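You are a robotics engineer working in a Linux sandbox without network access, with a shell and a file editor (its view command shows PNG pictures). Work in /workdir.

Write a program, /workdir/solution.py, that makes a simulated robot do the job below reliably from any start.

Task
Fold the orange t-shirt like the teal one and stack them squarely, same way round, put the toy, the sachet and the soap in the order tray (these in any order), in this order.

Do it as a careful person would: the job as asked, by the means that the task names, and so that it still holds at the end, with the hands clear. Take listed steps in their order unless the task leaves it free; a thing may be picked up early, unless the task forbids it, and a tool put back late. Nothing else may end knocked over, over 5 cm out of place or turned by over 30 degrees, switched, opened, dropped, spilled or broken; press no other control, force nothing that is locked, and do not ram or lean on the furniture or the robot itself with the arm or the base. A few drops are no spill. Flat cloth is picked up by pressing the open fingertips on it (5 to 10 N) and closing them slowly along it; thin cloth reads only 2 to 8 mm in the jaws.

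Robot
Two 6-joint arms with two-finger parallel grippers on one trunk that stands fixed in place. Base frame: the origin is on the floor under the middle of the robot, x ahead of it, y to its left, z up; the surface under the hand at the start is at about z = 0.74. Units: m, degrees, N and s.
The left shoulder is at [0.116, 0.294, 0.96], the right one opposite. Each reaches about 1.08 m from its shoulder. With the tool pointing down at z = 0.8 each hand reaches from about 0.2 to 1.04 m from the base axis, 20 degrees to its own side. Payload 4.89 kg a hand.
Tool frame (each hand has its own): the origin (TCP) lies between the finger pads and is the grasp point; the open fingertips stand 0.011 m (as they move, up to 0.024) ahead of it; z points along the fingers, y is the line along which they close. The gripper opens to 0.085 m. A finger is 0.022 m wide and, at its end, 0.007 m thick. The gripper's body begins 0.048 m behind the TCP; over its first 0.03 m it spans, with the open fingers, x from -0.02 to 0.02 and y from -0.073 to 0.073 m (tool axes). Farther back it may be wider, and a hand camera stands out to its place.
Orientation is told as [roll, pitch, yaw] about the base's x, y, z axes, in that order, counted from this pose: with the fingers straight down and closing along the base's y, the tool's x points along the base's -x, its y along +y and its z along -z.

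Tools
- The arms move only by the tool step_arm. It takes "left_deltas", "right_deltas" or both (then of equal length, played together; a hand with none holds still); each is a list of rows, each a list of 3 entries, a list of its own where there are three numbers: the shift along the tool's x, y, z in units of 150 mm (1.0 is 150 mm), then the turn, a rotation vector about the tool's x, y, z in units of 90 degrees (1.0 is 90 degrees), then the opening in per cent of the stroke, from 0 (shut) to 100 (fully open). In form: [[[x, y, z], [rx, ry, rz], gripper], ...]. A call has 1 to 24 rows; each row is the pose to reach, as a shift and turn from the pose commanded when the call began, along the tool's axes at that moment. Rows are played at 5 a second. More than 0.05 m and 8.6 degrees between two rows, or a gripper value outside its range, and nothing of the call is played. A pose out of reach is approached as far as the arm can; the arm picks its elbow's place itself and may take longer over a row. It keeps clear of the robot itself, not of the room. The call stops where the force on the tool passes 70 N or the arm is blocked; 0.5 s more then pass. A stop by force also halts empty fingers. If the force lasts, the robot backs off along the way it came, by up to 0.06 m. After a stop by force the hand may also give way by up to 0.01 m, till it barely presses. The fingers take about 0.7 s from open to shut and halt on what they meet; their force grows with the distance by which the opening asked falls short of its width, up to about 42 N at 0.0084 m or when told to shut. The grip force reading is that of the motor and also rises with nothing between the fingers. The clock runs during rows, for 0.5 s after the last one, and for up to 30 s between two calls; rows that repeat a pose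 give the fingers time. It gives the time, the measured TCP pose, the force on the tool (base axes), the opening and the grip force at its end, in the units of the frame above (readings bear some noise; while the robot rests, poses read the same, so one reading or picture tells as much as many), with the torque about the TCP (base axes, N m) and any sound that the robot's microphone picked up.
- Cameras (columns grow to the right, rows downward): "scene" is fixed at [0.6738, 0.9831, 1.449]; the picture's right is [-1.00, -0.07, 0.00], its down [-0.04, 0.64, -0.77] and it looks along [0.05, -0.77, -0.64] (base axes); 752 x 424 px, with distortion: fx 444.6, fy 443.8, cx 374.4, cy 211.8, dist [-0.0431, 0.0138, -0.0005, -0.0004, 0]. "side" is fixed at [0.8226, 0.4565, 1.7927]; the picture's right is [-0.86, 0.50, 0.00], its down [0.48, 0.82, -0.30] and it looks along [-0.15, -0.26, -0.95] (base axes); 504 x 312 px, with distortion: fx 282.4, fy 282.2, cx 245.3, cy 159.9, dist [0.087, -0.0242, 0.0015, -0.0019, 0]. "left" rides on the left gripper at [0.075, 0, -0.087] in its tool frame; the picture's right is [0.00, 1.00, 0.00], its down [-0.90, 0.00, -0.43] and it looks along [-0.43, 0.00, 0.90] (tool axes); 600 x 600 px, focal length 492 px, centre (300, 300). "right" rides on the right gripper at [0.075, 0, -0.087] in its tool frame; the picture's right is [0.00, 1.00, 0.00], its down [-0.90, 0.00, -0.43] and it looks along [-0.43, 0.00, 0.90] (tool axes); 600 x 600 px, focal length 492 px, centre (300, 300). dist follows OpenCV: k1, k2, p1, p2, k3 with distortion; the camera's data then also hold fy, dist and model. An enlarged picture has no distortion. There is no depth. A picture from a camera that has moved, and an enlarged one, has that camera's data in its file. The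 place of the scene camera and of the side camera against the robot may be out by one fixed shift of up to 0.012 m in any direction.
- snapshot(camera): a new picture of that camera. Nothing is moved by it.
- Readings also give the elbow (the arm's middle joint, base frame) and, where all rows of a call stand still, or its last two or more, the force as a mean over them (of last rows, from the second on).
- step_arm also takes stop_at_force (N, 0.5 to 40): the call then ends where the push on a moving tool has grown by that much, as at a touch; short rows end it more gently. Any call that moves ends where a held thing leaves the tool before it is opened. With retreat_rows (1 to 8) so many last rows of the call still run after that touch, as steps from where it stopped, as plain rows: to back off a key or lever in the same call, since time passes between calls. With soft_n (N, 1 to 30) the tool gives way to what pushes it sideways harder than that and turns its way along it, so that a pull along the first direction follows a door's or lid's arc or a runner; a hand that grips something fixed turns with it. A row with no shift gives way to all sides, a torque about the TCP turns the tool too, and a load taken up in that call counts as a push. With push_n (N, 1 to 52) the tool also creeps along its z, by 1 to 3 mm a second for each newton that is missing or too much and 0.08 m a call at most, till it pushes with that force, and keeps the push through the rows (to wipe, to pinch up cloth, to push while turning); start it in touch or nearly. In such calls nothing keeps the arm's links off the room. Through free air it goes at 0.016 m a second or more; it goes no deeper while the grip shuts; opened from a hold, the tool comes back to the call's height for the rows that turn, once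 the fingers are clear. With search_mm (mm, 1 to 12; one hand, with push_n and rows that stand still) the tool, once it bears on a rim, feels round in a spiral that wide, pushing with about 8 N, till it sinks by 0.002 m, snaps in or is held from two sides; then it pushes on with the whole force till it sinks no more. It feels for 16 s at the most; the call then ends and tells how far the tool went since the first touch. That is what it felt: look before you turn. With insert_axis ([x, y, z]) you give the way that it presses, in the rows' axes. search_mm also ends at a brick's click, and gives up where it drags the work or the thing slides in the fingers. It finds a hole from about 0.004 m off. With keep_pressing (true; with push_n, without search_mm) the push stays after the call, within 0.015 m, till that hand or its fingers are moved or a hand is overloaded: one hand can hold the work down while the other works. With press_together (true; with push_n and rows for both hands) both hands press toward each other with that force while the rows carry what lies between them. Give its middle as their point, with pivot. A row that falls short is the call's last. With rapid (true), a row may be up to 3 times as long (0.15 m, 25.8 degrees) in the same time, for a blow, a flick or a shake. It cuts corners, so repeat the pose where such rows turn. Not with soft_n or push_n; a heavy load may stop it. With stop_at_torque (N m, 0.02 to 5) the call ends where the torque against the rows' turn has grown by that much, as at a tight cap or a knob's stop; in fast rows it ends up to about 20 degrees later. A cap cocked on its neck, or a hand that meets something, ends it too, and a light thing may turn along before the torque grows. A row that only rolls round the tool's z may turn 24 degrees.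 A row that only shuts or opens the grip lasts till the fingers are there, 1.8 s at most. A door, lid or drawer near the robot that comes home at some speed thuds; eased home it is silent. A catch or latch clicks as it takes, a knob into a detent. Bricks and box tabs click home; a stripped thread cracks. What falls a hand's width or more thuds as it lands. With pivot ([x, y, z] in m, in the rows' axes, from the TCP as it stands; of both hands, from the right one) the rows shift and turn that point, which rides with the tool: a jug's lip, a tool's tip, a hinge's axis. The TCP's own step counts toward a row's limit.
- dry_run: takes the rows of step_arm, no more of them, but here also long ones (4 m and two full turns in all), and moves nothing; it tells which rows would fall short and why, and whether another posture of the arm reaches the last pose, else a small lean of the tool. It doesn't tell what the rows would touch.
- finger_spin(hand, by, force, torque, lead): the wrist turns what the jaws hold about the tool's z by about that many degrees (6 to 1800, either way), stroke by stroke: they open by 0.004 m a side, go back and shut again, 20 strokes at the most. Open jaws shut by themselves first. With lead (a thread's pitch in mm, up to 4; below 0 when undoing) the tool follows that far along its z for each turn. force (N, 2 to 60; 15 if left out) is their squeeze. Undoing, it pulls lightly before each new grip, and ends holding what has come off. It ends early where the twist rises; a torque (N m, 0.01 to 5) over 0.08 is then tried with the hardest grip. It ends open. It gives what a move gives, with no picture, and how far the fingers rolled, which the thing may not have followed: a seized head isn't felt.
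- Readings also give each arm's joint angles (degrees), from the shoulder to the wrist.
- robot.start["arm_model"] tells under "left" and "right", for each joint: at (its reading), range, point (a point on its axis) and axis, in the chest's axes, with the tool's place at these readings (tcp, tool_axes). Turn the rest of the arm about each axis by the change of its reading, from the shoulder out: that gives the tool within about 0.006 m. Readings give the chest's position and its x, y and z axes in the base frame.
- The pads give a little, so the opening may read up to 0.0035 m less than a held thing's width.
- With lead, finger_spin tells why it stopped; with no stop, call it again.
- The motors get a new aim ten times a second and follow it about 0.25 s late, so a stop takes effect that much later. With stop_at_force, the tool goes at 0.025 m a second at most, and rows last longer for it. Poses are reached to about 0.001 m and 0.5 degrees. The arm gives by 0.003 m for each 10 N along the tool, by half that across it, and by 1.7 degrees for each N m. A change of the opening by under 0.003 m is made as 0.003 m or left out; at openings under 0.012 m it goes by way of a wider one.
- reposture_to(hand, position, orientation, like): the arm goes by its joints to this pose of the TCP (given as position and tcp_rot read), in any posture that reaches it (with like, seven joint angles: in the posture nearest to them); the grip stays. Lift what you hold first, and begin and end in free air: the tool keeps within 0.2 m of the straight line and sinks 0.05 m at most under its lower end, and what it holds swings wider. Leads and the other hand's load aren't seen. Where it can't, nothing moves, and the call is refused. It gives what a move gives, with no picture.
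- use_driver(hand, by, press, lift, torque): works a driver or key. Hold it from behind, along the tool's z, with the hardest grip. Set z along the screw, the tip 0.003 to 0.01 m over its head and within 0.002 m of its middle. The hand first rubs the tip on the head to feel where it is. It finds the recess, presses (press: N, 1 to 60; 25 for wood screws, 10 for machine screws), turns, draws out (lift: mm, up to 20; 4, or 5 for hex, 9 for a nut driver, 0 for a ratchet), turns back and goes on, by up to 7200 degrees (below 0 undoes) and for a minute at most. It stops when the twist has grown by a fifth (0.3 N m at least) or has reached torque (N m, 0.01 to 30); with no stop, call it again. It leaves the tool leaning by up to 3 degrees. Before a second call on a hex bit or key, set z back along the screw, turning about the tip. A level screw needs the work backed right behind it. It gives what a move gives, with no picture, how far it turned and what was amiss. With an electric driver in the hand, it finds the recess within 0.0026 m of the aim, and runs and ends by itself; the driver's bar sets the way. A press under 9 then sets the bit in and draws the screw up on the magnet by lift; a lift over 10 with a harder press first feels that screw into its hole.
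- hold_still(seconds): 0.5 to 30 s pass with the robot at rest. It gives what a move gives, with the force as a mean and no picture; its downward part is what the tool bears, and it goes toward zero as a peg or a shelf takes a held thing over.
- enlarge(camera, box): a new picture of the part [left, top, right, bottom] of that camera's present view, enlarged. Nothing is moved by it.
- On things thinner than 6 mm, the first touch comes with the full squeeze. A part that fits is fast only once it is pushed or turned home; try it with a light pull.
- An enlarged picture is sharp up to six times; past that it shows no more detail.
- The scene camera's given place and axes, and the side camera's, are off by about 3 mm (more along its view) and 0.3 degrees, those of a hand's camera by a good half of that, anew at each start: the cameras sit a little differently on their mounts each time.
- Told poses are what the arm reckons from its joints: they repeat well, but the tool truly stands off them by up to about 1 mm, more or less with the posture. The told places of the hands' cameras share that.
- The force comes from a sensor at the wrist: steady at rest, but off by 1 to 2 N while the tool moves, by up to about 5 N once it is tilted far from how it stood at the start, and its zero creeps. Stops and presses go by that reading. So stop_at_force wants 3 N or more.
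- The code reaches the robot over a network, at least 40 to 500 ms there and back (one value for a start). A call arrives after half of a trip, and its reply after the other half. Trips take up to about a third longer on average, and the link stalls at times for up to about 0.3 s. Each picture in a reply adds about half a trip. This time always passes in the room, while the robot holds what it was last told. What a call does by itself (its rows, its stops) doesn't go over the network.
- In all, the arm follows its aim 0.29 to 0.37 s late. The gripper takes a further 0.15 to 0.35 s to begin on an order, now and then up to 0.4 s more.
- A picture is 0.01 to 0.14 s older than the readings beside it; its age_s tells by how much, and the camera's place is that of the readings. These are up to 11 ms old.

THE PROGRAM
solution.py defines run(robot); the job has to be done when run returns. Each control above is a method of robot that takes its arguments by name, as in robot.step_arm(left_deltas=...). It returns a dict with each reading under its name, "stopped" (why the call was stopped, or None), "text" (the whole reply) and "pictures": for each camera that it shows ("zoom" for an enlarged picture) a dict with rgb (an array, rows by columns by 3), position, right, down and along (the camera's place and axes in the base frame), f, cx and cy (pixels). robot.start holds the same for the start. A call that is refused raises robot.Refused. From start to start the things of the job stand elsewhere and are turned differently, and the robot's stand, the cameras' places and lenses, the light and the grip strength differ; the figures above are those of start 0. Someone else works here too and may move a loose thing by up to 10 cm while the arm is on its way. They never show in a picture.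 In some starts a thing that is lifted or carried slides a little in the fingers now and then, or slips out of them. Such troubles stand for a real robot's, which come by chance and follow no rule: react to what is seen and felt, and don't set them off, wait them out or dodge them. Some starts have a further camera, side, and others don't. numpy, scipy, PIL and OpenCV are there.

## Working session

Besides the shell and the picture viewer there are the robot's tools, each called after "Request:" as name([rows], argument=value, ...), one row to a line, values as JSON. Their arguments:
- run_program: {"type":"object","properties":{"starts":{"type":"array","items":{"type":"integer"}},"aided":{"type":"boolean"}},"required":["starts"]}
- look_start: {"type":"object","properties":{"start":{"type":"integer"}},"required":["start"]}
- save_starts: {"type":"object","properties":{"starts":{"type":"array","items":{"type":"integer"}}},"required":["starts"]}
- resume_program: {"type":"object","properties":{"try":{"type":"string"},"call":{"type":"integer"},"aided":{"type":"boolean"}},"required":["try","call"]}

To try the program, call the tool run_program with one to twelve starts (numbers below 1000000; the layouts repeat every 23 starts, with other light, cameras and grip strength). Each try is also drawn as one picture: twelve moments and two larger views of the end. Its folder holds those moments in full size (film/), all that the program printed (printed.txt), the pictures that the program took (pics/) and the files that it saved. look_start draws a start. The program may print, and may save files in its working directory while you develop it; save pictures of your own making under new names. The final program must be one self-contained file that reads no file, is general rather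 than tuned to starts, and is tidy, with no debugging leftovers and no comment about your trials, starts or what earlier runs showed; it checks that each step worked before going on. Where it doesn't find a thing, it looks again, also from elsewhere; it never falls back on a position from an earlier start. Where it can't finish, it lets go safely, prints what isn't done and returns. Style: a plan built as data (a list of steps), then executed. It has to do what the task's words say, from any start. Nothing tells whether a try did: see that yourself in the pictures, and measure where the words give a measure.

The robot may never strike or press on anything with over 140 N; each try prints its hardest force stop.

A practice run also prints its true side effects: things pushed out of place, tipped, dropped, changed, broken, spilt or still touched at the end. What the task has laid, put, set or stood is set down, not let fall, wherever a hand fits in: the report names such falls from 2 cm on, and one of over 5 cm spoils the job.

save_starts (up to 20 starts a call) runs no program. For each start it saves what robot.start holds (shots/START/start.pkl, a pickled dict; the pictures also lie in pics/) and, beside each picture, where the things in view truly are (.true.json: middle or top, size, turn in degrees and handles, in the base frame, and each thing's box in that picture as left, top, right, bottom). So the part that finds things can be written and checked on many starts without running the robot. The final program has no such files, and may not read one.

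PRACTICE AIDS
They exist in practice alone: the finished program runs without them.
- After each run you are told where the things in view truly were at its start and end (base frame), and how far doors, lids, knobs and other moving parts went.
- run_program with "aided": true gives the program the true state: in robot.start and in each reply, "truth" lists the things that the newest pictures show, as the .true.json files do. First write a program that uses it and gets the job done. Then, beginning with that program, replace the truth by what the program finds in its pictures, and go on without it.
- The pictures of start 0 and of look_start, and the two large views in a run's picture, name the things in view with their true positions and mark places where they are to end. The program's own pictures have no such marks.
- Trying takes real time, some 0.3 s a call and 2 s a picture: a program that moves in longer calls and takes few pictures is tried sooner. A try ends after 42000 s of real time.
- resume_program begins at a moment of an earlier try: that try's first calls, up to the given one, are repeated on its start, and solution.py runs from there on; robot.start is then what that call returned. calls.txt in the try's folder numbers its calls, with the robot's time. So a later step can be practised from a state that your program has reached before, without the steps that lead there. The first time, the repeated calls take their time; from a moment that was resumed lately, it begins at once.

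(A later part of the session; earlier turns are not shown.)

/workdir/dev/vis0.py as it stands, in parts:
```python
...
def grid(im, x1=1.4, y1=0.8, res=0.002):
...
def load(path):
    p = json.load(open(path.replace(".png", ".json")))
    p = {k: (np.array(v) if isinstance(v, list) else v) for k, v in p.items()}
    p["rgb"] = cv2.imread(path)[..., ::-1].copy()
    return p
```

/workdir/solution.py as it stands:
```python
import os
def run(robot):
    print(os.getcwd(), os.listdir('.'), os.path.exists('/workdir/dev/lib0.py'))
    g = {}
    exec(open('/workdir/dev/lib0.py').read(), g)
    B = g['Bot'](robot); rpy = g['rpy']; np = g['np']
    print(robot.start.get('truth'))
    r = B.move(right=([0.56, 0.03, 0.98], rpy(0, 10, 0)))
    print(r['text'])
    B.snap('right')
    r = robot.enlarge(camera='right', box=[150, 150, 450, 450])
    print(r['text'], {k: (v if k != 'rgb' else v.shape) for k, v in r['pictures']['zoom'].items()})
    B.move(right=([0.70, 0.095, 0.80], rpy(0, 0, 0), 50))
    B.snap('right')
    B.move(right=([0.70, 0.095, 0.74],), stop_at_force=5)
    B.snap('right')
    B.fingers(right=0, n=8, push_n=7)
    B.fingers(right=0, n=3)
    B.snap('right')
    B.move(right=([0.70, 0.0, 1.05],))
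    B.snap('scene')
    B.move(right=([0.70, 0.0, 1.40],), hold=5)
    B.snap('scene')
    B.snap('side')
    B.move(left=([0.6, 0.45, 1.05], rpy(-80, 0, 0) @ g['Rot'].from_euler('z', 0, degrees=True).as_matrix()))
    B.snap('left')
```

View /workdir/dev/t.png

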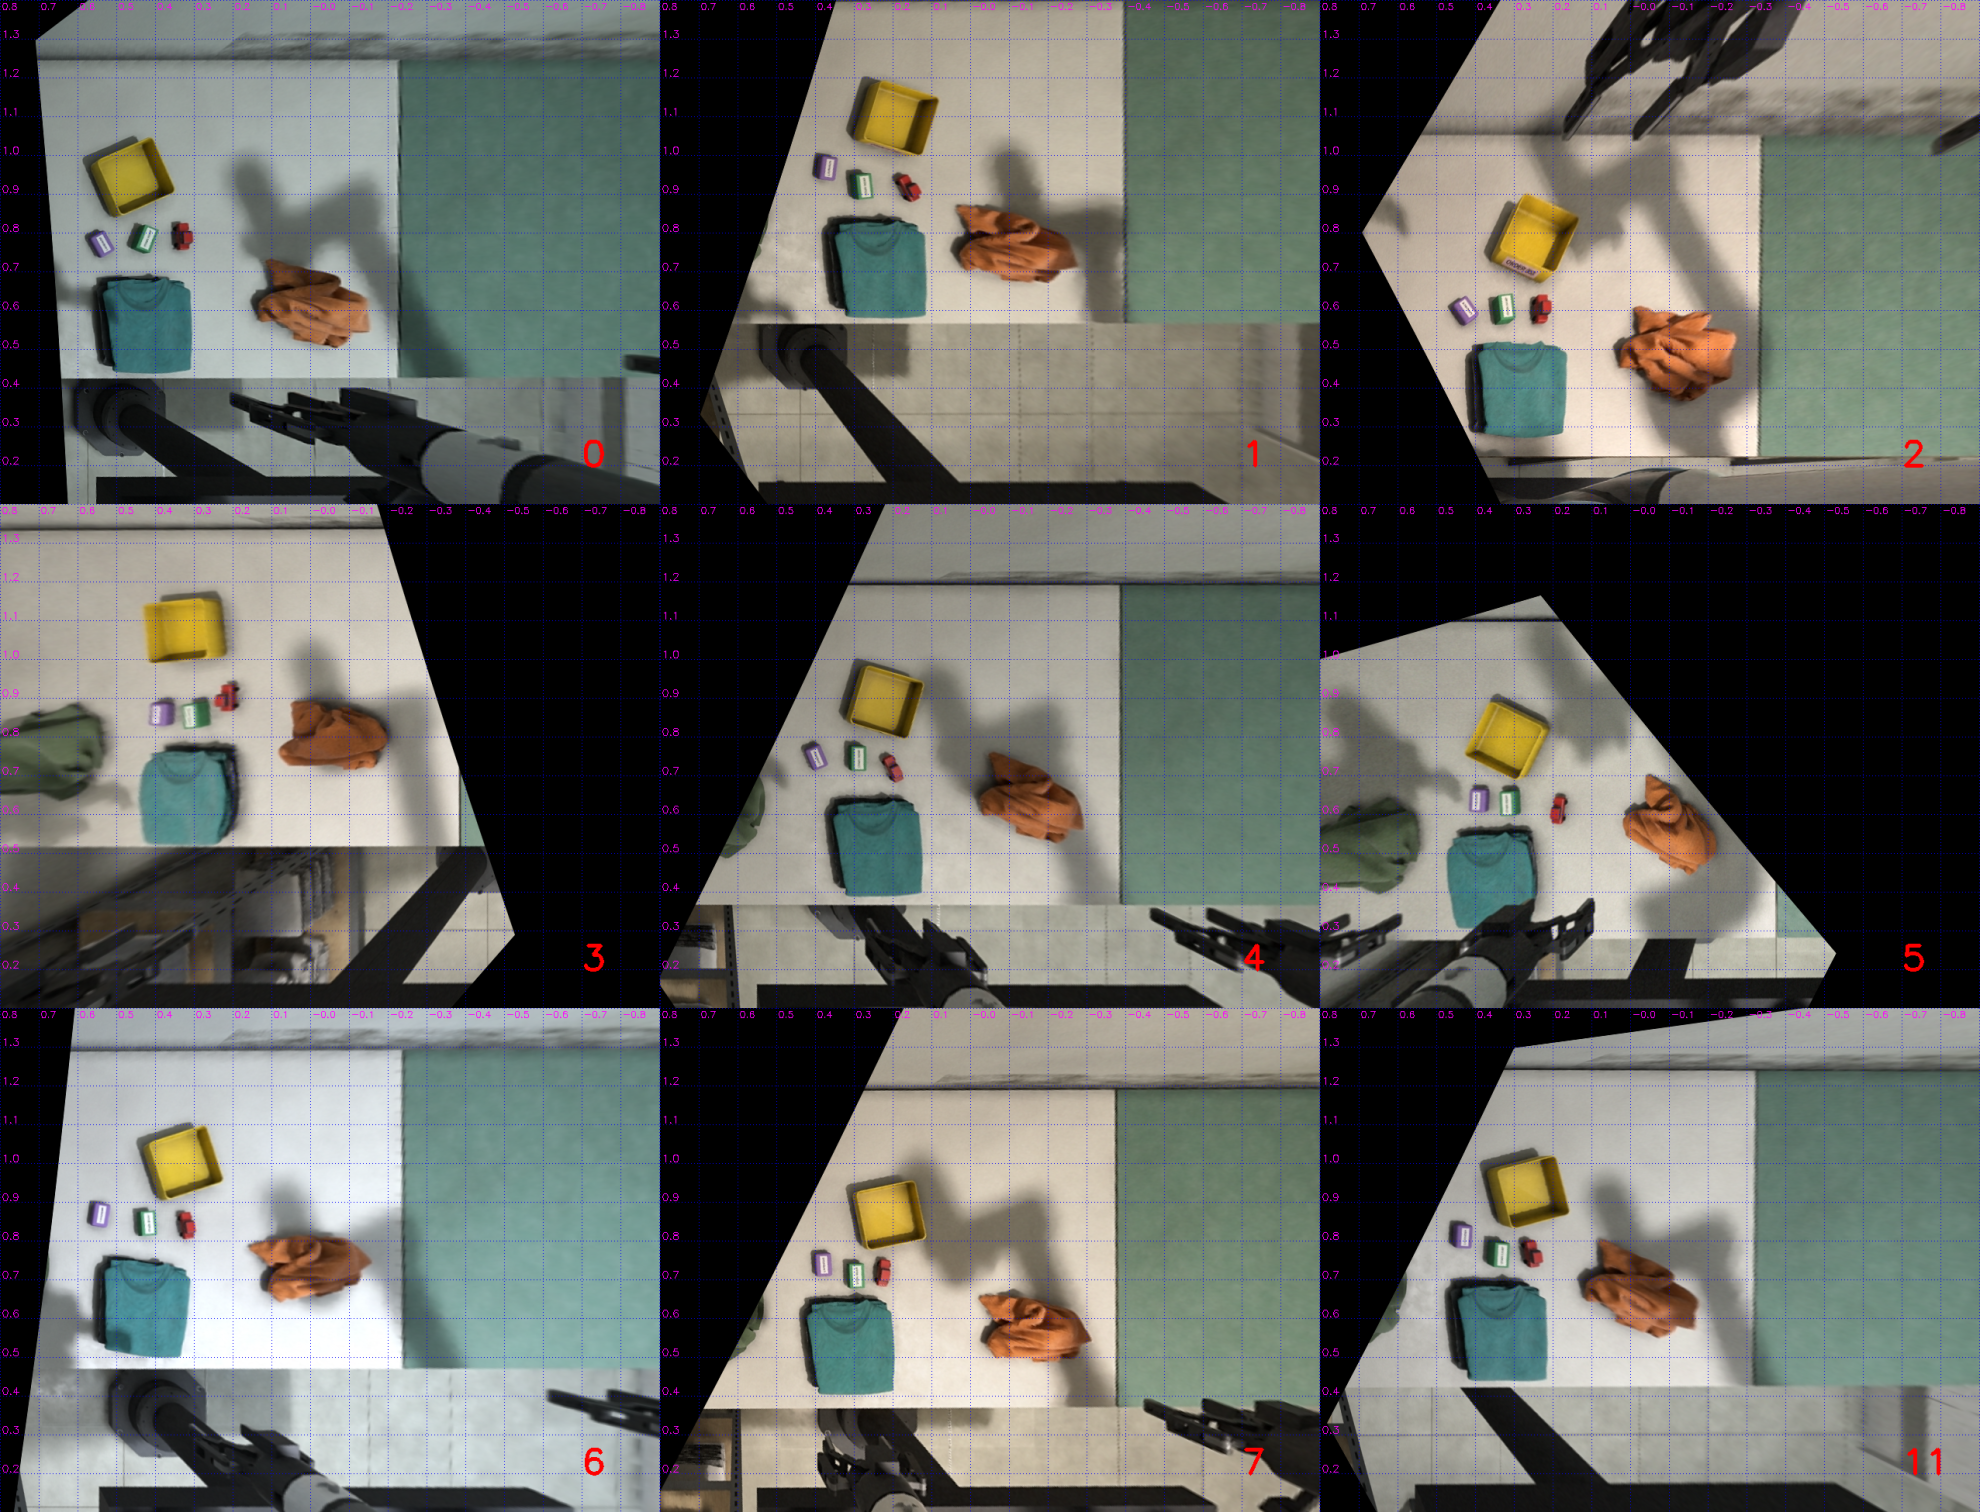

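```bash
cd /workdir; cat > dev/kin.py <<'E'
import pickle, numpy as np, math
from scipy.spatial.transform import Rotation as Rot
for s in (0,1,5):
  m=pickle.load(open(f'shots/{s}/start.pkl','rb'))['arm_model']
  for h in ('left','right'):
    a=m[h]; P=np.array(a['point']); A=np.array(a['axis']); tcp=np.array(a['tcp']); T=np.array(a['tool_axes'])
    n=A[1]
    fl=lambda v: v-(v@n)*n
    print(h,'upper',np.linalg.norm(fl(P[3]-P[1])),'fore',np.linalg.norm(fl(P[4]-P[3])),'lat',(P[6]-P[0])@n,'w12',(P[6]-P[4])@A[5],'tool',(tcp-P[5])@T[2], 'sh',fl(P[1]-P[0]).round(4), P[0])
E
python3 dev/kin.py
python3 - <<'E'
import pickle,numpy as np,cv2,json,sys
sys.path.insert(0,'/workdir/dev')
from vis0 import *
for s in range(12):
    d=pickle.load(open(f'/workdir/shots/{s}/start.pkl','rb'))
    out=[]
    for cam in ('right','scene'):
        hsv=cv2.cvtColor(cv2.GaussianBlur(d['pictures'][cam]['rgb'],(0,0),1),cv2.COLOR_RGB2HSV_FULL).astype(float)
        t=json.load(open(f'/workdir/shots/{s}/pics/000_{cam}.true.json'))['things'][0]
        l,tp,r,b=t['box']; c=hsv[tp:b,l:r].reshape(-1,3); c=c[(c[:,1]>110)&(c[:,2]>30)]
        out.append((np.percentile(c[:,0]*360/256,[1,10,50,90,99]).round(),np.percentile(c[:,1],[5,50,95]),np.percentile(c[:,2],[1,50,99]).round()))
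    print(s,out)
E
```

```text
left upper 0.424975167232687 fore 0.391984551557366 lat -0.13400461 w12 0.10000838 tool 0.24204067 sh [0. 0. 0.] [0.06 0.42 0.  ]
right upper 0.42504309213998903 fore 0.39203475569074286 lat 0.13391410000000006 w12 -0.09996909999999996 tool 0.24198770000000003 sh [-0. -0.  0.] [ 0.06 -0.42  0.  ]
left upper 0.4250335047382085 fore 0.39203808481114294 lat -0.13397907 w12 0.09999752999999997 tool 0.24210000000000004 sh [-0. -0.  0.] [0.06 0.42 0.  ]
right upper 0.42504561435621246 fore 0.392001605952201 lat 0.13399021999999997 w12 -0.10000171000000001 tool 0.24205908999999998 sh [-0.  0.  0.] [ 0.06 -0.42  0.  ]
left upper 0.42503437238680536 fore 0.39203193549252363 lat -0.13397019999999996 w12 0.10002428999999997 tool 0.24207889000000005 sh [0. 0. 0.] [0.06 0.42 0.  ]
right upper 0.42499716152066447 fore 0.3920209815613446 lat 0.13412709999999997 w12 -0.10000123999999996 tool 0.24208264999999998 sh [0. 0. 0.] [ 0.06 -0.42  0.  ]
0 [(array([21., 22., 24., 25., 25.]), array([150., 172., 181.]), array([ 69., 171., 197.])), (array([21., 22., 24., 25., 27.]), array([126., 157., 186.]), array([ 43., 117., 187.]))]
1 [(array([20., 21., 24., 25., 25.]), array([150., 178., 199.]), array([ 46., 134., 202.])), (array([20., 21., 22., 24., 25.]), array([136., 177., 210.]), array([ 38., 133., 202.]))]
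2 [(array([18., 21., 22., 24., 24.]), array([155., 179., 202.]), array([ 62., 184., 243.])), (array([18., 20., 21., 22., 24.]), array([134., 175., 202.]), array([ 49., 161., 249.]))]
3 [(array([20., 21., 22., 24., 24.]), array([150., 177., 186.]), array([ 62., 111., 178.])), (array([21., 21., 22., 24., 24.]), array([137., 176., 187.]), array([ 58., 119., 175.]))]
4 [(array([20., 20., 21., 22., 22.]), array([153., 177., 184.]), array([ 80., 164., 216.])), (array([20., 21., 22., 24., 27.]), array([136., 176., 203.]), array([ 42., 103., 187.]))]
5 [(array([21., 22., 25., 25., 27.]), array([141., 164., 171.]), array([ 80., 173., 210.])), (array([20., 22., 24., 24., 25.]), array([145., 172., 195.]), array([ 56., 154., 217.]))]
6 [(array([20., 21., 22., 24., 24.]), array([139., 165., 173.]), array([ 64., 122., 223.])), (array([20., 21., 22., 24., 24.]), array([125., 160., 183.]), array([ 63., 125., 220.]))]
7 [(array([20., 21., 24., 25., 25.]), array([156. , 176. , 197.6]), array([ 57., 169., 216.])), (array([20., 21., 22., 24., 25.]), array([137.  , 177.  , 209.95]), array([ 54., 162., 232.]))]
8 [(array([18., 21., 22., 22., 24.]), array([150., 173., 184.]), array([ 72., 180., 218.])), (array([21., 22., 24., 25., 25.]), array([138.1, 166. , 185. ]), array([ 50., 125., 190.]))]
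9 [(array([21., 22., 24., 25., 25.]), array([151., 174., 194.]), array([ 42., 108., 194.])), (array([24., 25., 27., 28., 30.]), array([139., 167., 184.]), array([ 51., 105., 223.]))]
10 [(array([20., 21., 22., 24., 24.]), array([151., 183., 196.]), array([ 42.,  88., 157.])), (array([21., 22., 24., 25., 27.]), array([146., 174., 192.]), array([ 57., 108., 188.]))]
11 [(array([20., 22., 24., 25., 27.]), array([130., 157., 168.]), array([ 65., 143., 196.])), (array([20., 21., 22., 22., 24.]), array([133., 167., 195.]), array([ 43., 112., 198.]))]
```

```bash
cd /workdir; ls dev runs
```

```text
dev:
kin.py
lib0.py
m.png
m_left.png
m_right.png
mont.py
mont2.py
t.png
tile.py
vis0.py

runs:
002_start0
```

```bash
mkdir -p /workdir/src; cd /workdir; cat > src/a_core.py <<'E'
import math

import cv2
import numpy as np
from scipy import ndimage, optimize
from scipy.spatial.transform import Rotation

HANDS = ("left", "right")
SIDE = {"left": 1.0, "right": -1.0}
OTHER = {"left": "right", "right": "left"}
DOWN = np.diag([-1.0, 1.0, -1.0])
UP = np.array([0.0, 0.0, 1.0])
STROKE = 0.085
MAX_STRETCH = 0.803


class Trouble(Exception):
    """A step could not be done."""


# ---------------------------------------------------------------- geometry

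def vec(*values):
    return np.array(values, float)


def at(xy, z):
    return vec(xy[0], xy[1], z)


def unit(v):
    return np.asarray(v, float) / max(np.linalg.norm(v), 1e-9)


def way(degrees):
    return vec(math.cos(math.radians(degrees)), math.sin(math.radians(degrees)))


def bearing(v):
    return math.degrees(math.atan2(v[1], v[0]))


def wrap(degrees, period=360.0):
    return (degrees + period / 2) % period - period / 2


def across(v):
    return vec(-v[1], v[0])


def tool(yaw=0.0, lean=0.0, toward=None):
    """Tool axes: fingers down, turned by yaw, then tipped by lean toward a bearing."""
    axis = at(-across(way(yaw if toward is None else toward)), 0.0)
    turn = Rotation.from_rotvec(axis * lean, degrees=True) * Rotation.from_euler("z", yaw, degrees=True)
    return turn.as_matrix() @ DOWN


def tips_ahead(opening):
    """How far the fingertips stand ahead of the TCP at an opening given in per cent."""
    swing = 0.0376 - STROKE * (1 - opening / 100) / 2
    return math.sqrt(0.0571 ** 2 - swing ** 2) - 0.0325


def shoulder(hand):
    return vec(0.06, 0.42 * SIDE[hand], 0.96)


def arm_shape(hand, position, axes):
    """Shoulder-to-wrist distance, distance from the wrist's singularity, and last joint's angle."""
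    wrist = position - 0.242 * axes[:, 2] - shoulder(hand)
    radius = max(math.hypot(wrist[0], wrist[1]), 0.135)
    plane = way(bearing(wrist) + SIDE[hand] * math.degrees(math.asin(0.134 / radius)))
    link = np.cross(axes[:, 2], at(across(plane), 0.0))
    joint = wrist - 0.1 * unit(link)
    roll = math.degrees(math.atan2(link @ axes[:, 1], -link @ axes[:, 0]))
    return math.hypot(joint[:2] @ plane, joint[2]), np.linalg.norm(link), roll


def reaches(hand, position, axes):
    stretch, clear, roll = arm_shape(hand, position, axes)
    return 0.2 < stretch <= MAX_STRETCH and clear > 0.5 and abs(roll) < 165


def outward(hand, position):
    return bearing(position[:2] - shoulder(hand)[:2])


def carrying(hand, position, yaw=0.0):
    """Tool axes that lean away from the shoulder just enough to reach a position."""
    for lean in np.arange(0.0, 91.0, 2.5):
        axes = tool(yaw, lean, outward(hand, position))
        if reaches(hand, position, axes):
            return axes
    return tool(yaw, 45.0, outward(hand, position))


def gripping(hand, tips, yaw, most=40.0):
    """Tool axes that reach a fingertip position with both tips level, or None."""
    sense = 1.0 if abs(wrap(yaw - outward(hand, tips))) < 90 else -1.0
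    for lean in np.arange(0.0, most + 1, 2.5):
        axes = tool(yaw, sense * lean)
        if all(reaches(hand, tips - 0.024 * axes[:, 2] + rise * UP, axes) for rise in (0.0, 0.06)):
            return axes
    return None


def tcp_over(tips, axes, opening):
    """TCP position that puts the lowest edge of the fingertips at a given point's height."""
    return tips - tips_ahead(opening) * axes[:, 2] + 0.009 * abs(axes[2, 0]) * UP


# ---------------------------------------------------------------- arms

class Arms:
    """Moves the two hands through base-frame waypoints (position, axes, opening)."""

    def __init__(self, robot):
        self.robot = robot
        self.position, self.axes, self.width, self.force = {}, {}, {}, {}
        self.read(robot.start)
        self.opening = {h: 0.0 if self.width[h] < 0.02 else min(100.0, 100 * self.width[h] / STROKE) for h in HANDS}

    def read(self, reply):
        self.reply = reply
        for h in HANDS:
            self.position[h] = np.array(reply[h + "_position"], float)
            self.axes[h] = Rotation.from_euler("xyz", reply[h + "_tcp_rot"], degrees=True).as_matrix() @ DOWN
            self.width[h] = reply[h + "_width"]
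            self.force[h] = np.array(reply[h + "_contact_force"], float)

    def pose(self, hand):
        return self.position[hand], self.axes[hand], self.opening[hand]

    def row(self, hand, pose):
        own = self.axes[hand].T
        shift = own @ (pose[0] - self.position[hand]) / 0.15
        turn = Rotation.from_matrix(own @ pose[1]).as_rotvec(degrees=True) / 90
        return [shift.tolist(), turn.tolist(), float(np.clip(pose[2], 0, 100))]

    def rows_through(self, routes, step, rapid):
        """Poses row by row. The hands pass their waypoints together; a fourth entry asks for so many rows."""
        now = {h: self.pose(h) for h in routes}
        poses = {h: [] for h in routes}
        for k in range(max(map(len, routes.values()))):
            count, goal, turn = 1, {}, {}
            for h, route in routes.items():
                point = (tuple(route[k]) if k < len(route) else ()) + (None,) * 4
                goal[h] = tuple(old if new is None else new for old, new in zip(now[h], point))
                turn[h] = Rotation.from_matrix(now[h][1].T @ goal[h][1]).as_rotvec()
                count = max(count, point[3] or 1, math.ceil(np.linalg.norm(goal[h][0] - now[h][0]) / step),
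                            math.ceil(math.degrees(np.linalg.norm(turn[h])) / (22.0 if rapid else 7.8)))
            for h in routes:
                for part in np.arange(1, count + 1) / count:
                    poses[h].append((now[h][0] + part * (goal[h][0] - now[h][0]),
                                     now[h][1] @ Rotation.from_rotvec(part * turn[h]).as_matrix(),
                                     now[h][2] + part * (goal[h][2] - now[h][2])))
            now = goal
        return poses

    def move(self, routes, step=0.046, **options):
        """Plays the routes; returns why the robot stopped early, or None."""
        poses = self.rows_through(routes, step, options.get("rapid", False))
        total = len(next(iter(poses.values())))
        size = math.ceil(total / math.ceil(total / 24))
        for first in range(0, total, size):
            part = {h: rows[first:first + size] for h, rows in poses.items()}
            deltas = {h + "_deltas": [self.row(h, pose) for pose in rows] for h, rows in part.items()}
            self.read(self.robot.step_arm(**deltas, **options))
            for h, rows in part.items():
                self.opening[h] = rows[-1][2]
            if self.reply["stopped"]:
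                return self.reply["stopped"]
        return None

    def hurry(self, routes):
        """Moves empty hands quickly through free air."""
        return self.move(routes, step=0.10, rapid=True)

    def picture(self, camera):
        return self.robot.snapshot(camera=camera)["pictures"][camera]


# ---------------------------------------------------------------- pictures

def project(picture, points):
    """Pixel columns, rows and depths of base-frame points."""
    offset = np.asarray(points, np.float32) - picture["position"].astype(np.float32)
    depth = offset @ picture["along"].astype(np.float32)
    x, y = (offset @ picture[k].astype(np.float32) / np.maximum(depth, 1e-3) for k in ("right", "down"))
    if "dist" in picture:
        k1, k2, p1, p2, k3 = picture["dist"]
        r2 = np.minimum(x * x + y * y, 2.0)
        gain = 1 + r2 * (k1 + r2 * (k2 + r2 * k3))
        x, y = (x * gain + 2 * p1 * x * y + p2 * (r2 + 2 * x * x), y * gain + p1 * (r2 + 2 * y * y) + 2 * p2 * x * y)
    return picture["cx"] + picture["f"] * x, picture["cy"] + picture.get("fy", picture["f"]) * y, depth


class Grid:
    """A level raster over the table: rows run along x, columns along y."""

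    def __init__(self, low, high, cell):
        self.low, self.cell = vec(*low), cell
        self.shape = tuple(int((b - a) / cell) for a, b in zip(low, high))
        self.xy = (self.low + cell * np.stack(np.indices(self.shape), -1)).astype(np.float32)

    def index(self, points):
        return (np.asarray(points) - self.low) / self.cell

    def place(self, indices):
        return self.low + self.cell * np.asarray(indices, float)

    def view(self, picture, z, image=None):
        """The picture (or an image of its size) as it falls on the plane at height z, and where it covers."""
        image = picture["rgb"] if image is None else image
        u, v, depth = project(picture, np.dstack([self.xy, np.full(self.shape, z, np.float32)]))
        seen = (depth > 0.02) & (u > 1) & (v > 1) & (u < image.shape[1] - 1) & (v < image.shape[0] - 1)
        u, v = (np.where(seen, c - 0.5, -9).astype(np.float32) for c in (u, v))
        return cv2.remap(image, u, v, cv2.INTER_LINEAR), seen


# Hue range in degrees, least saturation and least brightness (0 to 1).
COLOURS = {
    "orange": (13, 35, 0.42, 0.08),
    "teal": (160, 200, 0.33, 0.12),
    "toy": (-16, 10, 0.50, 0.12),
    "soap": (115, 160, 0.35, 0.12),
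    "sachet": (245, 295, 0.25, 0.12),
    "tray": (39, 64, 0.50, 0.12),
}


def coloured(rgb, name):
    low, high, saturation, brightness = COLOURS[name]
    hsv = cv2.cvtColor(cv2.GaussianBlur(rgb.astype(np.float32) / 255, (0, 0), 0.8), cv2.COLOR_RGB2HSV)
    return ((hsv[..., 0] - low) % 360 <= high - low) & (hsv[..., 1] > saturation) & (hsv[..., 2] > brightness)


def disc(radius):
    size = 2 * max(1, int(round(radius))) + 1
    return cv2.getStructuringElement(cv2.MORPH_ELLIPSE, (size, size))


def morph(mask, operation, radius):
    return cv2.morphologyEx(mask.astype(np.uint8), operation, disc(radius)) > 0


def largest(mask):
    labels, count = ndimage.label(mask)
    if count == 0:
        return mask
    return labels == 1 + np.argmax(np.bincount(labels.ravel())[1:])


def outline(grid, mask):
    contours, _ = cv2.findContours(mask.astype(np.uint8), cv2.RETR_EXTERNAL, cv2.CHAIN_APPROX_NONE)
    return grid.place(max(contours, key=len)[:, 0, ::-1])
E
cat > dev/devkit.py <<'E'
# development helpers: logging wrapper round the robot
import time, os, re, pickle
START = int(re.search(r'start(\d+)', os.getcwd()).group(1)) if 'start' in os.getcwd() else -1
class Logged:
    def __init__(self, robot):
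        self._r = robot; self.start = robot.start; self.Refused = robot.Refused; self.n = 0; self.t0 = time.time(); self.truth = robot.start.get('truth')
    def __getattr__(self, name):
        f = getattr(self._r, name)
        def call(**k):
            t0 = time.time(); r = f(**k); self.n += 1
            if r.get('truth'): self.truth = r['truth']
            if name == 'step_arm':
                rows = len(k.get('left_deltas') or k.get('right_deltas'))
                s = ' | '.join(f"{h[0]} {r[h+'_position']} {r[h+'_tcp_rot']} F{r[h+'_contact_force']} w{r[h+'_width']} g{r[h+'_grasp_force']}" for h in ('left', 'right') if h + '_deltas' in k)
                extra = [l for l in r['text'].split('\n') if not re.match(r'(t:|left_|right_|chest|left joints|right joints)', l)]
                print(f"[{self.n}] {rows}r t={r['t']} real={time.time()-t0:.0f} {s} {'STOP ' + r['stopped'] if r['stopped'] else ''} {extra if extra else ''}".replace(', ', ','), flush=True)
            elif name in ('snapshot', 'enlarge'):
                print(f"[{self.n}] {name} {k} real={time.time()-t0:.0f}", flush=True)
            else:
                print(f"[{self.n}] {name} real={time.time()-t0:.0f} {r['text'][:300]}", flush=True)
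            return r
        return call
    def thing(self, name='orange t-shirt'):
        for t in self.truth or []:
            if t['name'] == name: return t
    def say(self):
        t = self.thing()
        if t: print('   TRUTH', t['own_corners'], 'neck', t['neck'], 'open', t['lies_open'], 'top', t['top_z'], flush=True)
E
cat > dev/build.sh <<'E'
#!/bin/bash
# build.sh experiment.py : core + devkit + experiment
cd /workdir; cat src/[a-y]_*.py dev/devkit.py "$1" > solution.py; python3 -m py_compile solution.py && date
E
chmod +x dev/build.sh
cat > dev/e1.py <<'E'
EDGE = {0: .425, 1: .57, 2: .22, 3: .52, 4: .37, 5: .28, 6: .47, 7: .37, 11: .42}
T = 0.74
G = Grid((0.15, -0.9), (1.3, 0.4), 0.002)
def mask_of(pic):
    m, seen = G.view(pic, T + 0.004, coloured(pic['rgb'], 'orange').astype(np.uint8) * 255)
    return largest(morph(m > 127, cv2.MORPH_OPEN, 2))
def pinch(A, spec, opening=50, press=0.0015, hover=0.05):
    above, down = {}, {}
    for h, (xy, yaw) in spec.items():
        axes = gripping(h, at(xy, T), yaw)
        p = tcp_over(at(xy, T + press), axes, opening)
        above[h] = [(p + hover * UP, axes, opening)]
        down[h] = [(p + 0.008 * UP,), (p,), (p, None, opening - 1), (p + 0.001 * UP, None, 0.0, 5), (None, None, None, 2)]
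    A.hurry(above)
    A.move(down)
def run(robot):
    R = Logged(robot); A = Arms(R)
    edge = EDGE[START]; xw = max(edge + 0.17, 0.55)
    if START == 0:
        A.hurry({'right': [(vec(0.6, -0.45, 0.79), tool(), 50)], 'left': [(vec(0.9, 0.15, 0.9), tool(0, 10), 50), (vec(0.9, 0.15, 0.79), tool(), 50)]})
        for h in HANDS:
            A.move({h: [(at(A.position[h], 0.755),)]}, stop_at_force=6)
            for z in (0.763, 0.762, 0.761):
                A.move({h: [(at(A.position[h], z), None, None, 1), (None, None, None, 2)]})
        A.hurry({'right': [(vec(0.6, -0.45, 0.95),)], 'left': [(vec(0.9, 0.15, 0.95),), (vec(0.6, 0.45, 1.05), tool(), 100)]})
    s = R.thing(); c = np.array(s['centre'][:2]); neck = np.array(s['neck'][:2])
    A.hurry({'right': [(at(c - vec(0.02, 0), 1.05), tool(), 100)]})
    m = mask_of(A.picture('right')); o = outline(G, m)
    d = unit(neck - c); tip = o[np.argmax(o @ d)]
    print('tip', tip)
    pinch(A, {'right': (tip - 0.02 * d, bearing(d))})
    top = vec(xw, -0.03, 1.32)
    low = vec(xw, -0.33, 1.10)
    A.move({'right': [(A.position['right'] + 0.08 * UP,), (top, carrying('right', top)), (low, carrying('right', low))],
            'left': [(None, None, 100), (vec(xw - 0.06, 0.40, 1.02), tool()), (vec(xw - 0.06, 0.05, 1.02), tool())]})
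    m = mask_of(A.picture('left')); R.say(); o = outline(G, m)
    tip = o[np.argmax(o[:, 1])]; d = unit(tip - o[np.linalg.norm(o - tip, axis=1) < 0.06].mean(0))
    print('tip', tip, d)
    pinch(A, {'left': (tip - 0.02 * d, wrap(bearing(d) + 90, 180))})
    top = vec(xw, -0.14, 1.42); low = vec(xw, 0.10, 1.20)
    A.move({'left': [(A.position['left'] + 0.08 * UP,), (top, carrying('left', top)), (low, carrying('left', low))],
            'right': [(None, None, 100), (vec(xw - 0.06, -0.55, 1.02), tool()), (vec(xw - 0.06, -0.22, 1.02), tool())]})
    m = mask_of(A.picture('right')); R.say(); o = outline(G, m)
    A.picture('scene')
    tip = o[np.argmin(o[:, 1])]; d = unit(tip - o[np.linalg.norm(o - tip, axis=1) < 0.06].mean(0))
    print('tip', tip, d)
    pinch(A, {'right': (tip - 0.02 * d, wrap(bearing(d) + 90, 180))})
    a, b = vec(xw - 0.12, 0.08, 1.20), vec(xw - 0.12, -0.46, 1.20)
    A.move({'left': [(None,), (a, carrying('left', a))], 'right': [(A.position['right'] + 0.08 * UP,), (b, carrying('right', b))]})
    A.picture('scene'); A.picture('right'); A.picture('left'); R.say()
E
dev/build.sh dev/e1.py
python3 - <<'E'
import sys; sys.path.insert(0,'/workdir')
from solution import *
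print(arm_shape('left',vec(0.4854, 0.4611, 1.0233),tool()), arm_shape('right',vec(0.6989, -0.0016, 1.2128),tool()),arm_shape('right',vec(0.5598, -0.0066, 1.0851),tool()))
print(tool(0,20), tips_ahead(100),tips_ahead(50),tips_ahead(0))
for h,p in (('left',vec(.74,-.14,1.42)),('right',vec(.74,-.03,1.32)),('left',vec(.74,.1,1.2))):
    ax=carrying(h,p); print(ax[:,2],arm_shape(h,p,ax))
print(gripping('right',vec(.85,.03,.74),55))
E
```

```text
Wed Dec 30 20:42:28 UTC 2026
(0.4321346619906102, np.float64(1.0), 23.79105920444104) (0.8183828582693207, np.float64(1.0), 23.11441306986798) (0.6485228166104482, np.float64(1.0), 27.67234490777105)
[[-0.93969262  0.          0.34202014]
 [ 0.          1.          0.        ]
 [-0.34202014  0.         -0.93969262]] 0.010472665730671162 0.022209117156101132 0.024389366317441076
[ 0.63232823 -0.5207409  -0.57357644] (0.800869162527498, np.float64(0.9869888193566771), -32.922485394585614)
[ 0.33196143  0.19038964 -0.92387953] (0.8005592799600427, np.float64(0.9972449109112661), 19.490257210528974)
[ 0.  0. -1.] (0.8007934798979202, np.float64(1.0), -14.930222302848684)
[[-5.73030519e-01 -8.19152044e-01  2.50190528e-02]
 [-8.18372393e-01  5.73576436e-01  3.57309103e-02]
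 [-4.36193874e-02  3.46944695e-18 -9.99048222e-01]]
```

Request:
run_program(starts=[0,1], aided=true)

```text
start 0: the program ran to its end; ended at 65 s after 27 calls; force stops 0; side effects: child tee is still touched; picture: runs/003_start0/film.png
truly, at the start (base frame, m): orange t-shirt middle [0.605, 0.025, 0.765], its own corners (two of the hem, then the upper outer ends) [[0.521, 0.04, 0.742], [0.597, -0.007, 0.754], [0.602, 0.127, 0.741], [0.576, -0.044, 0.741]], the middle of its top edge [0.686, 0.099, 0.743], 19% lying open; toy middle [0.784, 0.342, 0.753], turned 2.0 degrees; order tray top [0.928, 0.478, 0.744], turned -66.0 degrees; sachet middle [0.765, 0.548, 0.749], turned 30.0 degrees; soap middle [0.777, 0.44, 0.751], turned -22.0 degrees; folded teal t-shirt middle [0.56, 0.447, 0.771], turned -87.0 degrees; folded grey t-shirt middle [0.565, 0.454, 0.75], turned -90.0 degrees
truly, at the end (base frame, m): orange t-shirt middle [0.475, -0.222, 1.135], its own corners (two of the hem, then the upper outer ends) [[0.384, -0.111, 1.05], [0.483, 0.082, 1.174], [0.54, -0.187, 1.007], [0.423, -0.415, 1.078]], the middle of its top edge [0.524, -0.408, 1.126], 37% lying open; toy middle [0.784, 0.342, 0.753], turned 2.0 degrees; order tray top [0.928, 0.478, 0.744], turned -66.0 degrees; sachet middle [0.765, 0.548, 0.749], turned 30.0 degrees; soap middle [0.777, 0.44, 0.751], turned -22.0 degrees
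he row's line,as far along as the tool got"]
[7] 3r t=11.9 real=2 r [0.5995,-0.4507,0.7627] [0.1,0.2,0.2] F[0.5,0.5,0.1] w0.0428 g0.1  
[8] 3r t=13.2 real=3 r [0.5994,-0.4508,0.7618] [0.1,0.2,0.2] F[0.7,0.5,0.0] w0.0428 g0.0  
[9] 3r t=14.5 real=3 r [0.5993,-0.4508,0.7618] [0.1,0.2,0.2] F[0.8,0.3,0.1] w0.0428 g0.0  
[10] 7r t=16.9 real=4 l [0.6002,0.4504,1.0499] [0.0,-0.2,0.0] F[0.3,0.5,0.4] w0.0853 g0.0 | r [0.6,-0.4496,0.9492] [0.1,0.2,0.2] F[0.1,0.3,-0.1] w0.0428 g0.0  
[11] 5r t=19.5 real=5 r [0.5858,0.0236,1.0509] [-0.1,0.0,0.1] F[0.1,0.3,0.4] w0.0853 g0.0  
[12] snapshot {'camera': 'right'} real=2
tip [0.726 0.116]
[13] 3r t=22.5 real=6 r [0.7107,0.1034,0.8135] [0.1,-0.1,42.3] F[0.2,0.6,0.1] w0.0433 g0.0  
[14] 10r t=36.2 real=357 r [0.7109,0.1025,0.7646] [0.3,0.0,42.3] F[0.6,0.6,0.3] w0.0044 g39.0  
[15] 23r t=41.6 real=164 l [0.5351,0.0501,1.0212] [-0.3,0.0,0.0] F[0.1,0.8,0.1] w0.0853 g0.1 | r [0.5945,-0.3291,1.1001] [-0.2,-0.5,-0.1] F[0.0,0.3,-0.8] w0.0044 g38.9  
[16] snapshot {'camera': 'left'} real=3
   TRUTH [[0.582, -0.201, 0.741], [0.573, -0.165, 0.742], [0.619, -0.286, 0.901], [0.601, -0.322, 0.811]] neck [0.574, -0.328, 1.077] open 0.13 top 1.103
tip [ 0.566 -0.156] [0.40765084 0.91313788]
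[17] 4r t=43.3 real=36 l [0.5569,-0.1738,0.8135] [0.3,0.3,-24.0] F[-1.0,0.6,0.0] w0.0424 g0.1  
[18] 10r t=48.0 real=113 l [0.5591,-0.1762,0.7723] [-0.6,-0.6,-24.0] F[-1.3,-2.1,15.2] w0.0036 g33.5  
[19] 23r t=53.4 real=121 l [0.5969,0.0951,1.1964] [0.7,0.3,-0.3] F[-0.6,0.8,0.1] w0.0036 g33.1 | r [0.5359,-0.2201,1.02] [-0.1,-0.1,0.1] F[0.3,0.1,0.1] w0.0848 g0.0  
[20] snapshot {'camera': 'right'} real=3
   TRUTH [[0.527, 0.067, 0.905], [0.603, 0.104, 1.17], [0.689, 0.152, 0.821], [0.544, 0.06, 0.741]] neck [0.646, 0.043, 0.742] open 0.15 top 1.192
[21] snapshot {'camera': 'scene'} real=4
tip [ 0.618 -0.028] [ 0.2239853  -0.97459252]
[22] 4r t=55.3 real=36 r [0.6137,-0.0076,0.8149] [0.1,0.1,12.8] F[0.5,0.4,0.2] w0.042 g0.4  
[23] 10r t=60.8 real=142 r [0.6142,-0.0077,0.7682] [0.4,0.1,12.7] F[0.3,1.5,8.6] w0.004 g41.6  
[24] 15r t=64.5 real=78 l [0.4746,0.0728,1.2014] [-0.9,0.2,-0.1] F[0.5,-20.8,-1.1] w0.004 g34.3 | r [0.4738,-0.4546,1.1969] [1.3,0.0,0.3] F[1.1,22.6,-0.9] w0.004 g41.7  
[25] snapshot {'camera': 'scene'} real=3
[26] snapshot {'camera': 'right'} real=5
[27] snapshot {'camera': 'left'} real=4
   TRUTH [[0.385, -0.111, 1.049], [0.483, 0.082, 1.174], [0.54, -0.187, 1.008], [0.422, -0.414, 1.079]] neck [0.524, -0.408, 1.126] open 0.37 top 1.197

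start 1: the program crashed; ended at 37 s after 10 calls; force stops 0; side effects: child tee is still touched; picture: runs/003_start1/film.png
truly, at the start (base frame, m): orange t-shirt middle [0.77, -0.067, 0.765], its own corners (two of the hem, then the upper outer ends) [[0.684, -0.07, 0.742], [0.769, -0.1, 0.754], [0.744, 0.032, 0.741], [0.757, -0.14, 0.741]], the middle of its top edge [0.833, 0.023, 0.743], 19% lying open; toy middle [0.916, 0.184, 0.753], turned 28.0 degrees; order tray top [1.086, 0.224, 0.744], turned -107.0 degrees; sachet middle [0.966, 0.386, 0.749], turned -8.0 degrees; soap middle [0.921, 0.301, 0.751], turned 6.0 degrees; folded teal t-shirt middle [0.719, 0.271, 0.771], turned -87.0 degrees; folded grey t-shirt middle [0.724, 0.278, 0.75], turned -90.0 degrees
truly, at the end (base frame, m): orange t-shirt middle [0.753, 0.097, 0.939], its own corners (two of the hem, then the upper outer ends) [[0.729, 0.099, 1.166], [0.754, 0.099, 1.178], [0.757, 0.142, 0.812], [0.753, 0.178, 0.812]], the middle of its top edge [0.79, 0.038, 0.742], 11% lying open; toy middle [0.916, 0.184, 0.753], turned 28.0 degrees; order tray top [1.086, 0.224, 0.744], turned -107.0 degrees; sachet middle [0.966, 0.386, 0.749], turned -8.0 degrees; soap middle [0.921, 0.301, 0.751], turned 6.0 degrees
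[1] 2r t=1.2 real=3 r [0.7496,-0.067,1.0502] [-0.3,0.1,0.0] F[-0.2,-0.1,0.7] w0.0852 g0.0  
[2] snapshot {'camera': 'right'} real=2
tip [0.864 0.054]
[3] 3r t=3.0 real=3 r [0.8522,0.0377,0.8142] [0.2,-2.3,54.8] F[-0.2,0.1,-0.1] w0.0428 g0.1  
[4] 10r t=12.3 real=251 r [0.8527,0.0371,0.7659] [0.0,-2.9,54.8] F[0.3,-0.6,1.0] w0.0036 g43.7  
[5] 22r t=18.3 real=184 l [0.68,0.0521,1.0198] [0.0,0.0,0.0] F[0.2,-0.2,-0.7] w0.0852 g0.1 | r [0.7429,-0.3286,1.1003] [0.0,0.1,0.4] F[-0.2,-0.5,-0.3] w0.0036 g43.9  
[6] snapshot {'camera': 'left'} real=8
   TRUTH [[0.715, -0.167, 0.742], [0.735, -0.182, 0.749], [0.776, -0.301, 0.906], [0.757, -0.322, 0.792]] neck [0.724, -0.323, 1.076] open 0.13 top 1.101
tip [ 0.722 -0.168] [0.70710678 0.70710678]
[7] 4r t=20.4 real=56 l [0.7079,-0.1824,0.8133] [0.0,0.1,-45.1] F[-0.1,0.0,-0.3] w0.0432 g0.1  
[8] 10r t=29.9 real=255 l [0.7092,-0.1831,0.7697] [-0.3,-0.1,-45.2] F[-0.1,-2.2,7.1] w0.0088 g4.6  
[9] 23r t=36.3 real=188 l [0.7373,0.097,1.1971] [0.2,-0.3,0.0] F[-0.3,0.4,-1.1] w0.0044 g32.2 | r [0.6804,-0.2215,1.0195] [0.0,0.1,0.1] F[0.0,-0.5,0.2] w0.0852 g0.0  
[10] snapshot {'camera': 'right'} real=6
   TRUTH [[0.73, 0.099, 1.166], [0.754, 0.099, 1.179], [0.749, 0.146, 0.814], [0.747, 0.177, 0.812]] neck [0.79, 0.038, 0.742] open 0.11 top 1.192
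Traceback (most recent call last):
  File "solution.py", line 327, in run
    m = mask_of(A.picture('right')); R.say(); o = outline(G, m)
                                                  ~~~~~~~^^^^^^
  File "solution.py", line 256, in outline
    return grid.place(max(contours, key=len)[:, 0, ::-1])
                      ~~~^^^^^^^^^^^^^^^^^^^
ValueError: max() iterable argument is empty
```

```bash
cd /workdir; ls -la --time-style=full-iso runs/*/printed.txt runs/*/solution.py; for d in $(ls -d runs/* | tail -2); do cut -c1-260 $d/printed.txt; done
```

```text
-rw-r--r-- 1 agent agent  6902 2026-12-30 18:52:12.904113157 +0000 runs/002_start0/printed.txt
-rw-r--r-- 1 agent agent  1034 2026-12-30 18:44:05.770487002 +0000 runs/002_start0/solution.py
-rw-r--r-- 1 agent agent  3717 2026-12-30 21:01:58.523763513 +0000 runs/003_start0/printed.txt
-rw-r--r-- 1 agent agent 14918 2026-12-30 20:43:22.122058142 +0000 runs/003_start0/solution.py
-rw-r--r-- 1 agent agent  1905 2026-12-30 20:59:18.543770698 +0000 runs/003_start1/printed.txt
-rw-r--r-- 1 agent agent 14918 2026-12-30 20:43:22.208813134 +0000 runs/003_start1/solution.py
[1] 8r t=2.3 real=5 l [0.9002,0.1487,0.79] [0.1,-0.1,0.1] F[-0.3,0.2,0.2] w0.0428 g0.0 | r [0.5992,-0.4507,0.7903] [0.2,0.2,0.2] F[0.4,0.2,-0.6] w0.0428 g0.0  
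[2] 1r t=4.5 real=4 l [0.8998,0.1501,0.7626] [0.0,-0.2,0.1] F[0.3,0.6,1.2] w0.0428 g0.1 STOP stopped in row 1 (left hand): the force on the tool changed by as much as was asked; the commanded pose now lies on the row's line,as far along as the tool got ["stopp
[3] 3r t=5.8 real=3 l [0.8998,0.15,0.7627] [0.1,-0.2,0.1] F[0.1,0.9,0.3] w0.0428 g0.0  
[4] 3r t=7.1 real=3 l [0.8998,0.15,0.7627] [0.1,-0.2,0.1] F[0.0,0.8,0.0] w0.0428 g0.1  
[5] 3r t=8.4 real=2 l [0.8998,0.15,0.7626] [0.0,-0.2,0.0] F[-0.5,0.7,3.6] w0.0428 g0.0  
[6] 1r t=10.6 real=4 r [0.5996,-0.4507,0.7618] [0.1,0.2,0.2] F[0.2,0.3,0.5] w0.0428 g0.1 STOP stopped in row 1 (right hand): the force on the tool changed by as much as was asked; the commanded pose now lies on the row's line,as far along as the tool got ["sto
[7] 3r t=11.9 real=2 r [0.5995,-0.4507,0.7627] [0.1,0.2,0.2] F[0.5,0.5,0.1] w0.0428 g0.1  
[8] 3r t=13.2 real=3 r [0.5994,-0.4508,0.7618] [0.1,0.2,0.2] F[0.7,0.5,0.0] w0.0428 g0.0  
[9] 3r t=14.5 real=3 r [0.5993,-0.4508,0.7618] [0.1,0.2,0.2] F[0.8,0.3,0.1] w0.0428 g0.0  
[10] 7r t=16.9 real=4 l [0.6002,0.4504,1.0499] [0.0,-0.2,0.0] F[0.3,0.5,0.4] w0.0853 g0.0 | r [0.6,-0.4496,0.9492] [0.1,0.2,0.2] F[0.1,0.3,-0.1] w0.0428 g0.0  
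[11] 5r t=19.5 real=5 r [0.5858,0.0236,1.0509] [-0.1,0.0,0.1] F[0.1,0.3,0.4] w0.0853 g0.0  
[12] snapshot {'camera': 'right'} real=2
tip [0.726 0.116]
[13] 3r t=22.5 real=6 r [0.7107,0.1034,0.8135] [0.1,-0.1,42.3] F[0.2,0.6,0.1] w0.0433 g0.0  
[14] 10r t=36.2 real=357 r [0.7109,0.1025,0.7646] [0.3,0.0,42.3] F[0.6,0.6,0.3] w0.0044 g39.0  
[15] 23r t=41.6 real=164 l [0.5351,0.0501,1.0212] [-0.3,0.0,0.0] F[0.1,0.8,0.1] w0.0853 g0.1 | r [0.5945,-0.3291,1.1001] [-0.2,-0.5,-0.1] F[0.0,0.3,-0.8] w0.0044 g38.9  
[16] snapshot {'camera': 'left'} real=3
   TRUTH [[0.582, -0.201, 0.741], [0.573, -0.165, 0.742], [0.619, -0.286, 0.901], [0.601, -0.322, 0.811]] neck [0.574, -0.328, 1.077] open 0.13 top 1.103
tip [ 0.566 -0.156] [0.40765084 0.91313788]
[17] 4r t=43.3 real=36 l [0.5569,-0.1738,0.8135] [0.3,0.3,-24.0] F[-1.0,0.6,0.0] w0.0424 g0.1  
[18] 10r t=48.0 real=113 l [0.5591,-0.1762,0.7723] [-0.6,-0.6,-24.0] F[-1.3,-2.1,15.2] w0.0036 g33.5  
[19] 23r t=53.4 real=121 l [0.5969,0.0951,1.1964] [0.7,0.3,-0.3] F[-0.6,0.8,0.1] w0.0036 g33.1 | r [0.5359,-0.2201,1.02] [-0.1,-0.1,0.1] F[0.3,0.1,0.1] w0.0848 g0.0  
[20] snapshot {'camera': 'right'} real=3
   TRUTH [[0.527, 0.067, 0.905], [0.603, 0.104, 1.17], [0.689, 0.152, 0.821], [0.544, 0.06, 0.741]] neck [0.646, 0.043, 0.742] open 0.15 top 1.192
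[21] snapshot {'camera': 'scene'} real=4
tip [ 0.618 -0.028] [ 0.2239853  -0.97459252]
[22] 4r t=55.3 real=36 r [0.6137,-0.0076,0.8149] [0.1,0.1,12.8] F[0.5,0.4,0.2] w0.042 g0.4  
[23] 10r t=60.8 real=142 r [0.6142,-0.0077,0.7682] [0.4,0.1,12.7] F[0.3,1.5,8.6] w0.004 g41.6  
[24] 15r t=64.5 real=78 l [0.4746,0.0728,1.2014] [-0.9,0.2,-0.1] F[0.5,-20.8,-1.1] w0.004 g34.3 | r [0.4738,-0.4546,1.1969] [1.3,0.0,0.3] F[1.1,22.6,-0.9] w0.004 g41.7  
[25] snapshot {'camera': 'scene'} real=3
[26] snapshot {'camera': 'right'} real=5
[27] snapshot {'camera': 'left'} real=4
   TRUTH [[0.385, -0.111, 1.049], [0.483, 0.082, 1.174], [0.54, -0.187, 1.008], [0.422, -0.414, 1.079]] neck [0.524, -0.408, 1.126] open 0.37 top 1.197
[1] 2r t=1.2 real=3 r [0.7496,-0.067,1.0502] [-0.3,0.1,0.0] F[-0.2,-0.1,0.7] w0.0852 g0.0  
[2] snapshot {'camera': 'right'} real=2
tip [0.864 0.054]
[3] 3r t=3.0 real=3 r [0.8522,0.0377,0.8142] [0.2,-2.3,54.8] F[-0.2,0.1,-0.1] w0.0428 g0.1  
[4] 10r t=12.3 real=251 r [0.8527,0.0371,0.7659] [0.0,-2.9,54.8] F[0.3,-0.6,1.0] w0.0036 g43.7  
[5] 22r t=18.3 real=184 l [0.68,0.0521,1.0198] [0.0,0.0,0.0] F[0.2,-0.2,-0.7] w0.0852 g0.1 | r [0.7429,-0.3286,1.1003] [0.0,0.1,0.4] F[-0.2,-0.5,-0.3] w0.0036 g43.9  
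[6] snapshot {'camera': 'left'} real=8
   TRUTH [[0.715, -0.167, 0.742], [0.735, -0.182, 0.749], [0.776, -0.301, 0.906], [0.757, -0.322, 0.792]] neck [0.724, -0.323, 1.076] open 0.13 top 1.101
tip [ 0.722 -0.168] [0.70710678 0.70710678]
[7] 4r t=20.4 real=56 l [0.7079,-0.1824,0.8133] [0.0,0.1,-45.1] F[-0.1,0.0,-0.3] w0.0432 g0.1  
[8] 10r t=29.9 real=255 l [0.7092,-0.1831,0.7697] [-0.3,-0.1,-45.2] F[-0.1,-2.2,7.1] w0.0088 g4.6  
[9] 23r t=36.3 real=188 l [0.7373,0.097,1.1971] [0.2,-0.3,0.0] F[-0.3,0.4,-1.1] w0.0044 g32.2 | r [0.6804,-0.2215,1.0195] [0.0,0.1,0.1] F[0.0,-0.5,0.2] w0.0852 g0.0  
[10] snapshot {'camera': 'right'} real=6
   TRUTH [[0.73, 0.099, 1.166], [0.754, 0.099, 1.179], [0.749, 0.146, 0.814], [0.747, 0.177, 0.812]] neck [0.79, 0.038, 0.742] open 0.11 top 1.192
Traceback (most recent call last):
  File "solution.py", line 327, in run
    m = mask_of(A.picture('right')); R.say(); o = outline(G, m)
                                                  ~~~~~~~^^^^^^
  File "solution.py", line 256, in outline
    return grid.place(max(contours, key=len)[:, 0, ::-1])
                      ~~~^^^^^^^^^^^^^^^^^^^
ValueError: max() iterable argument is empty
```

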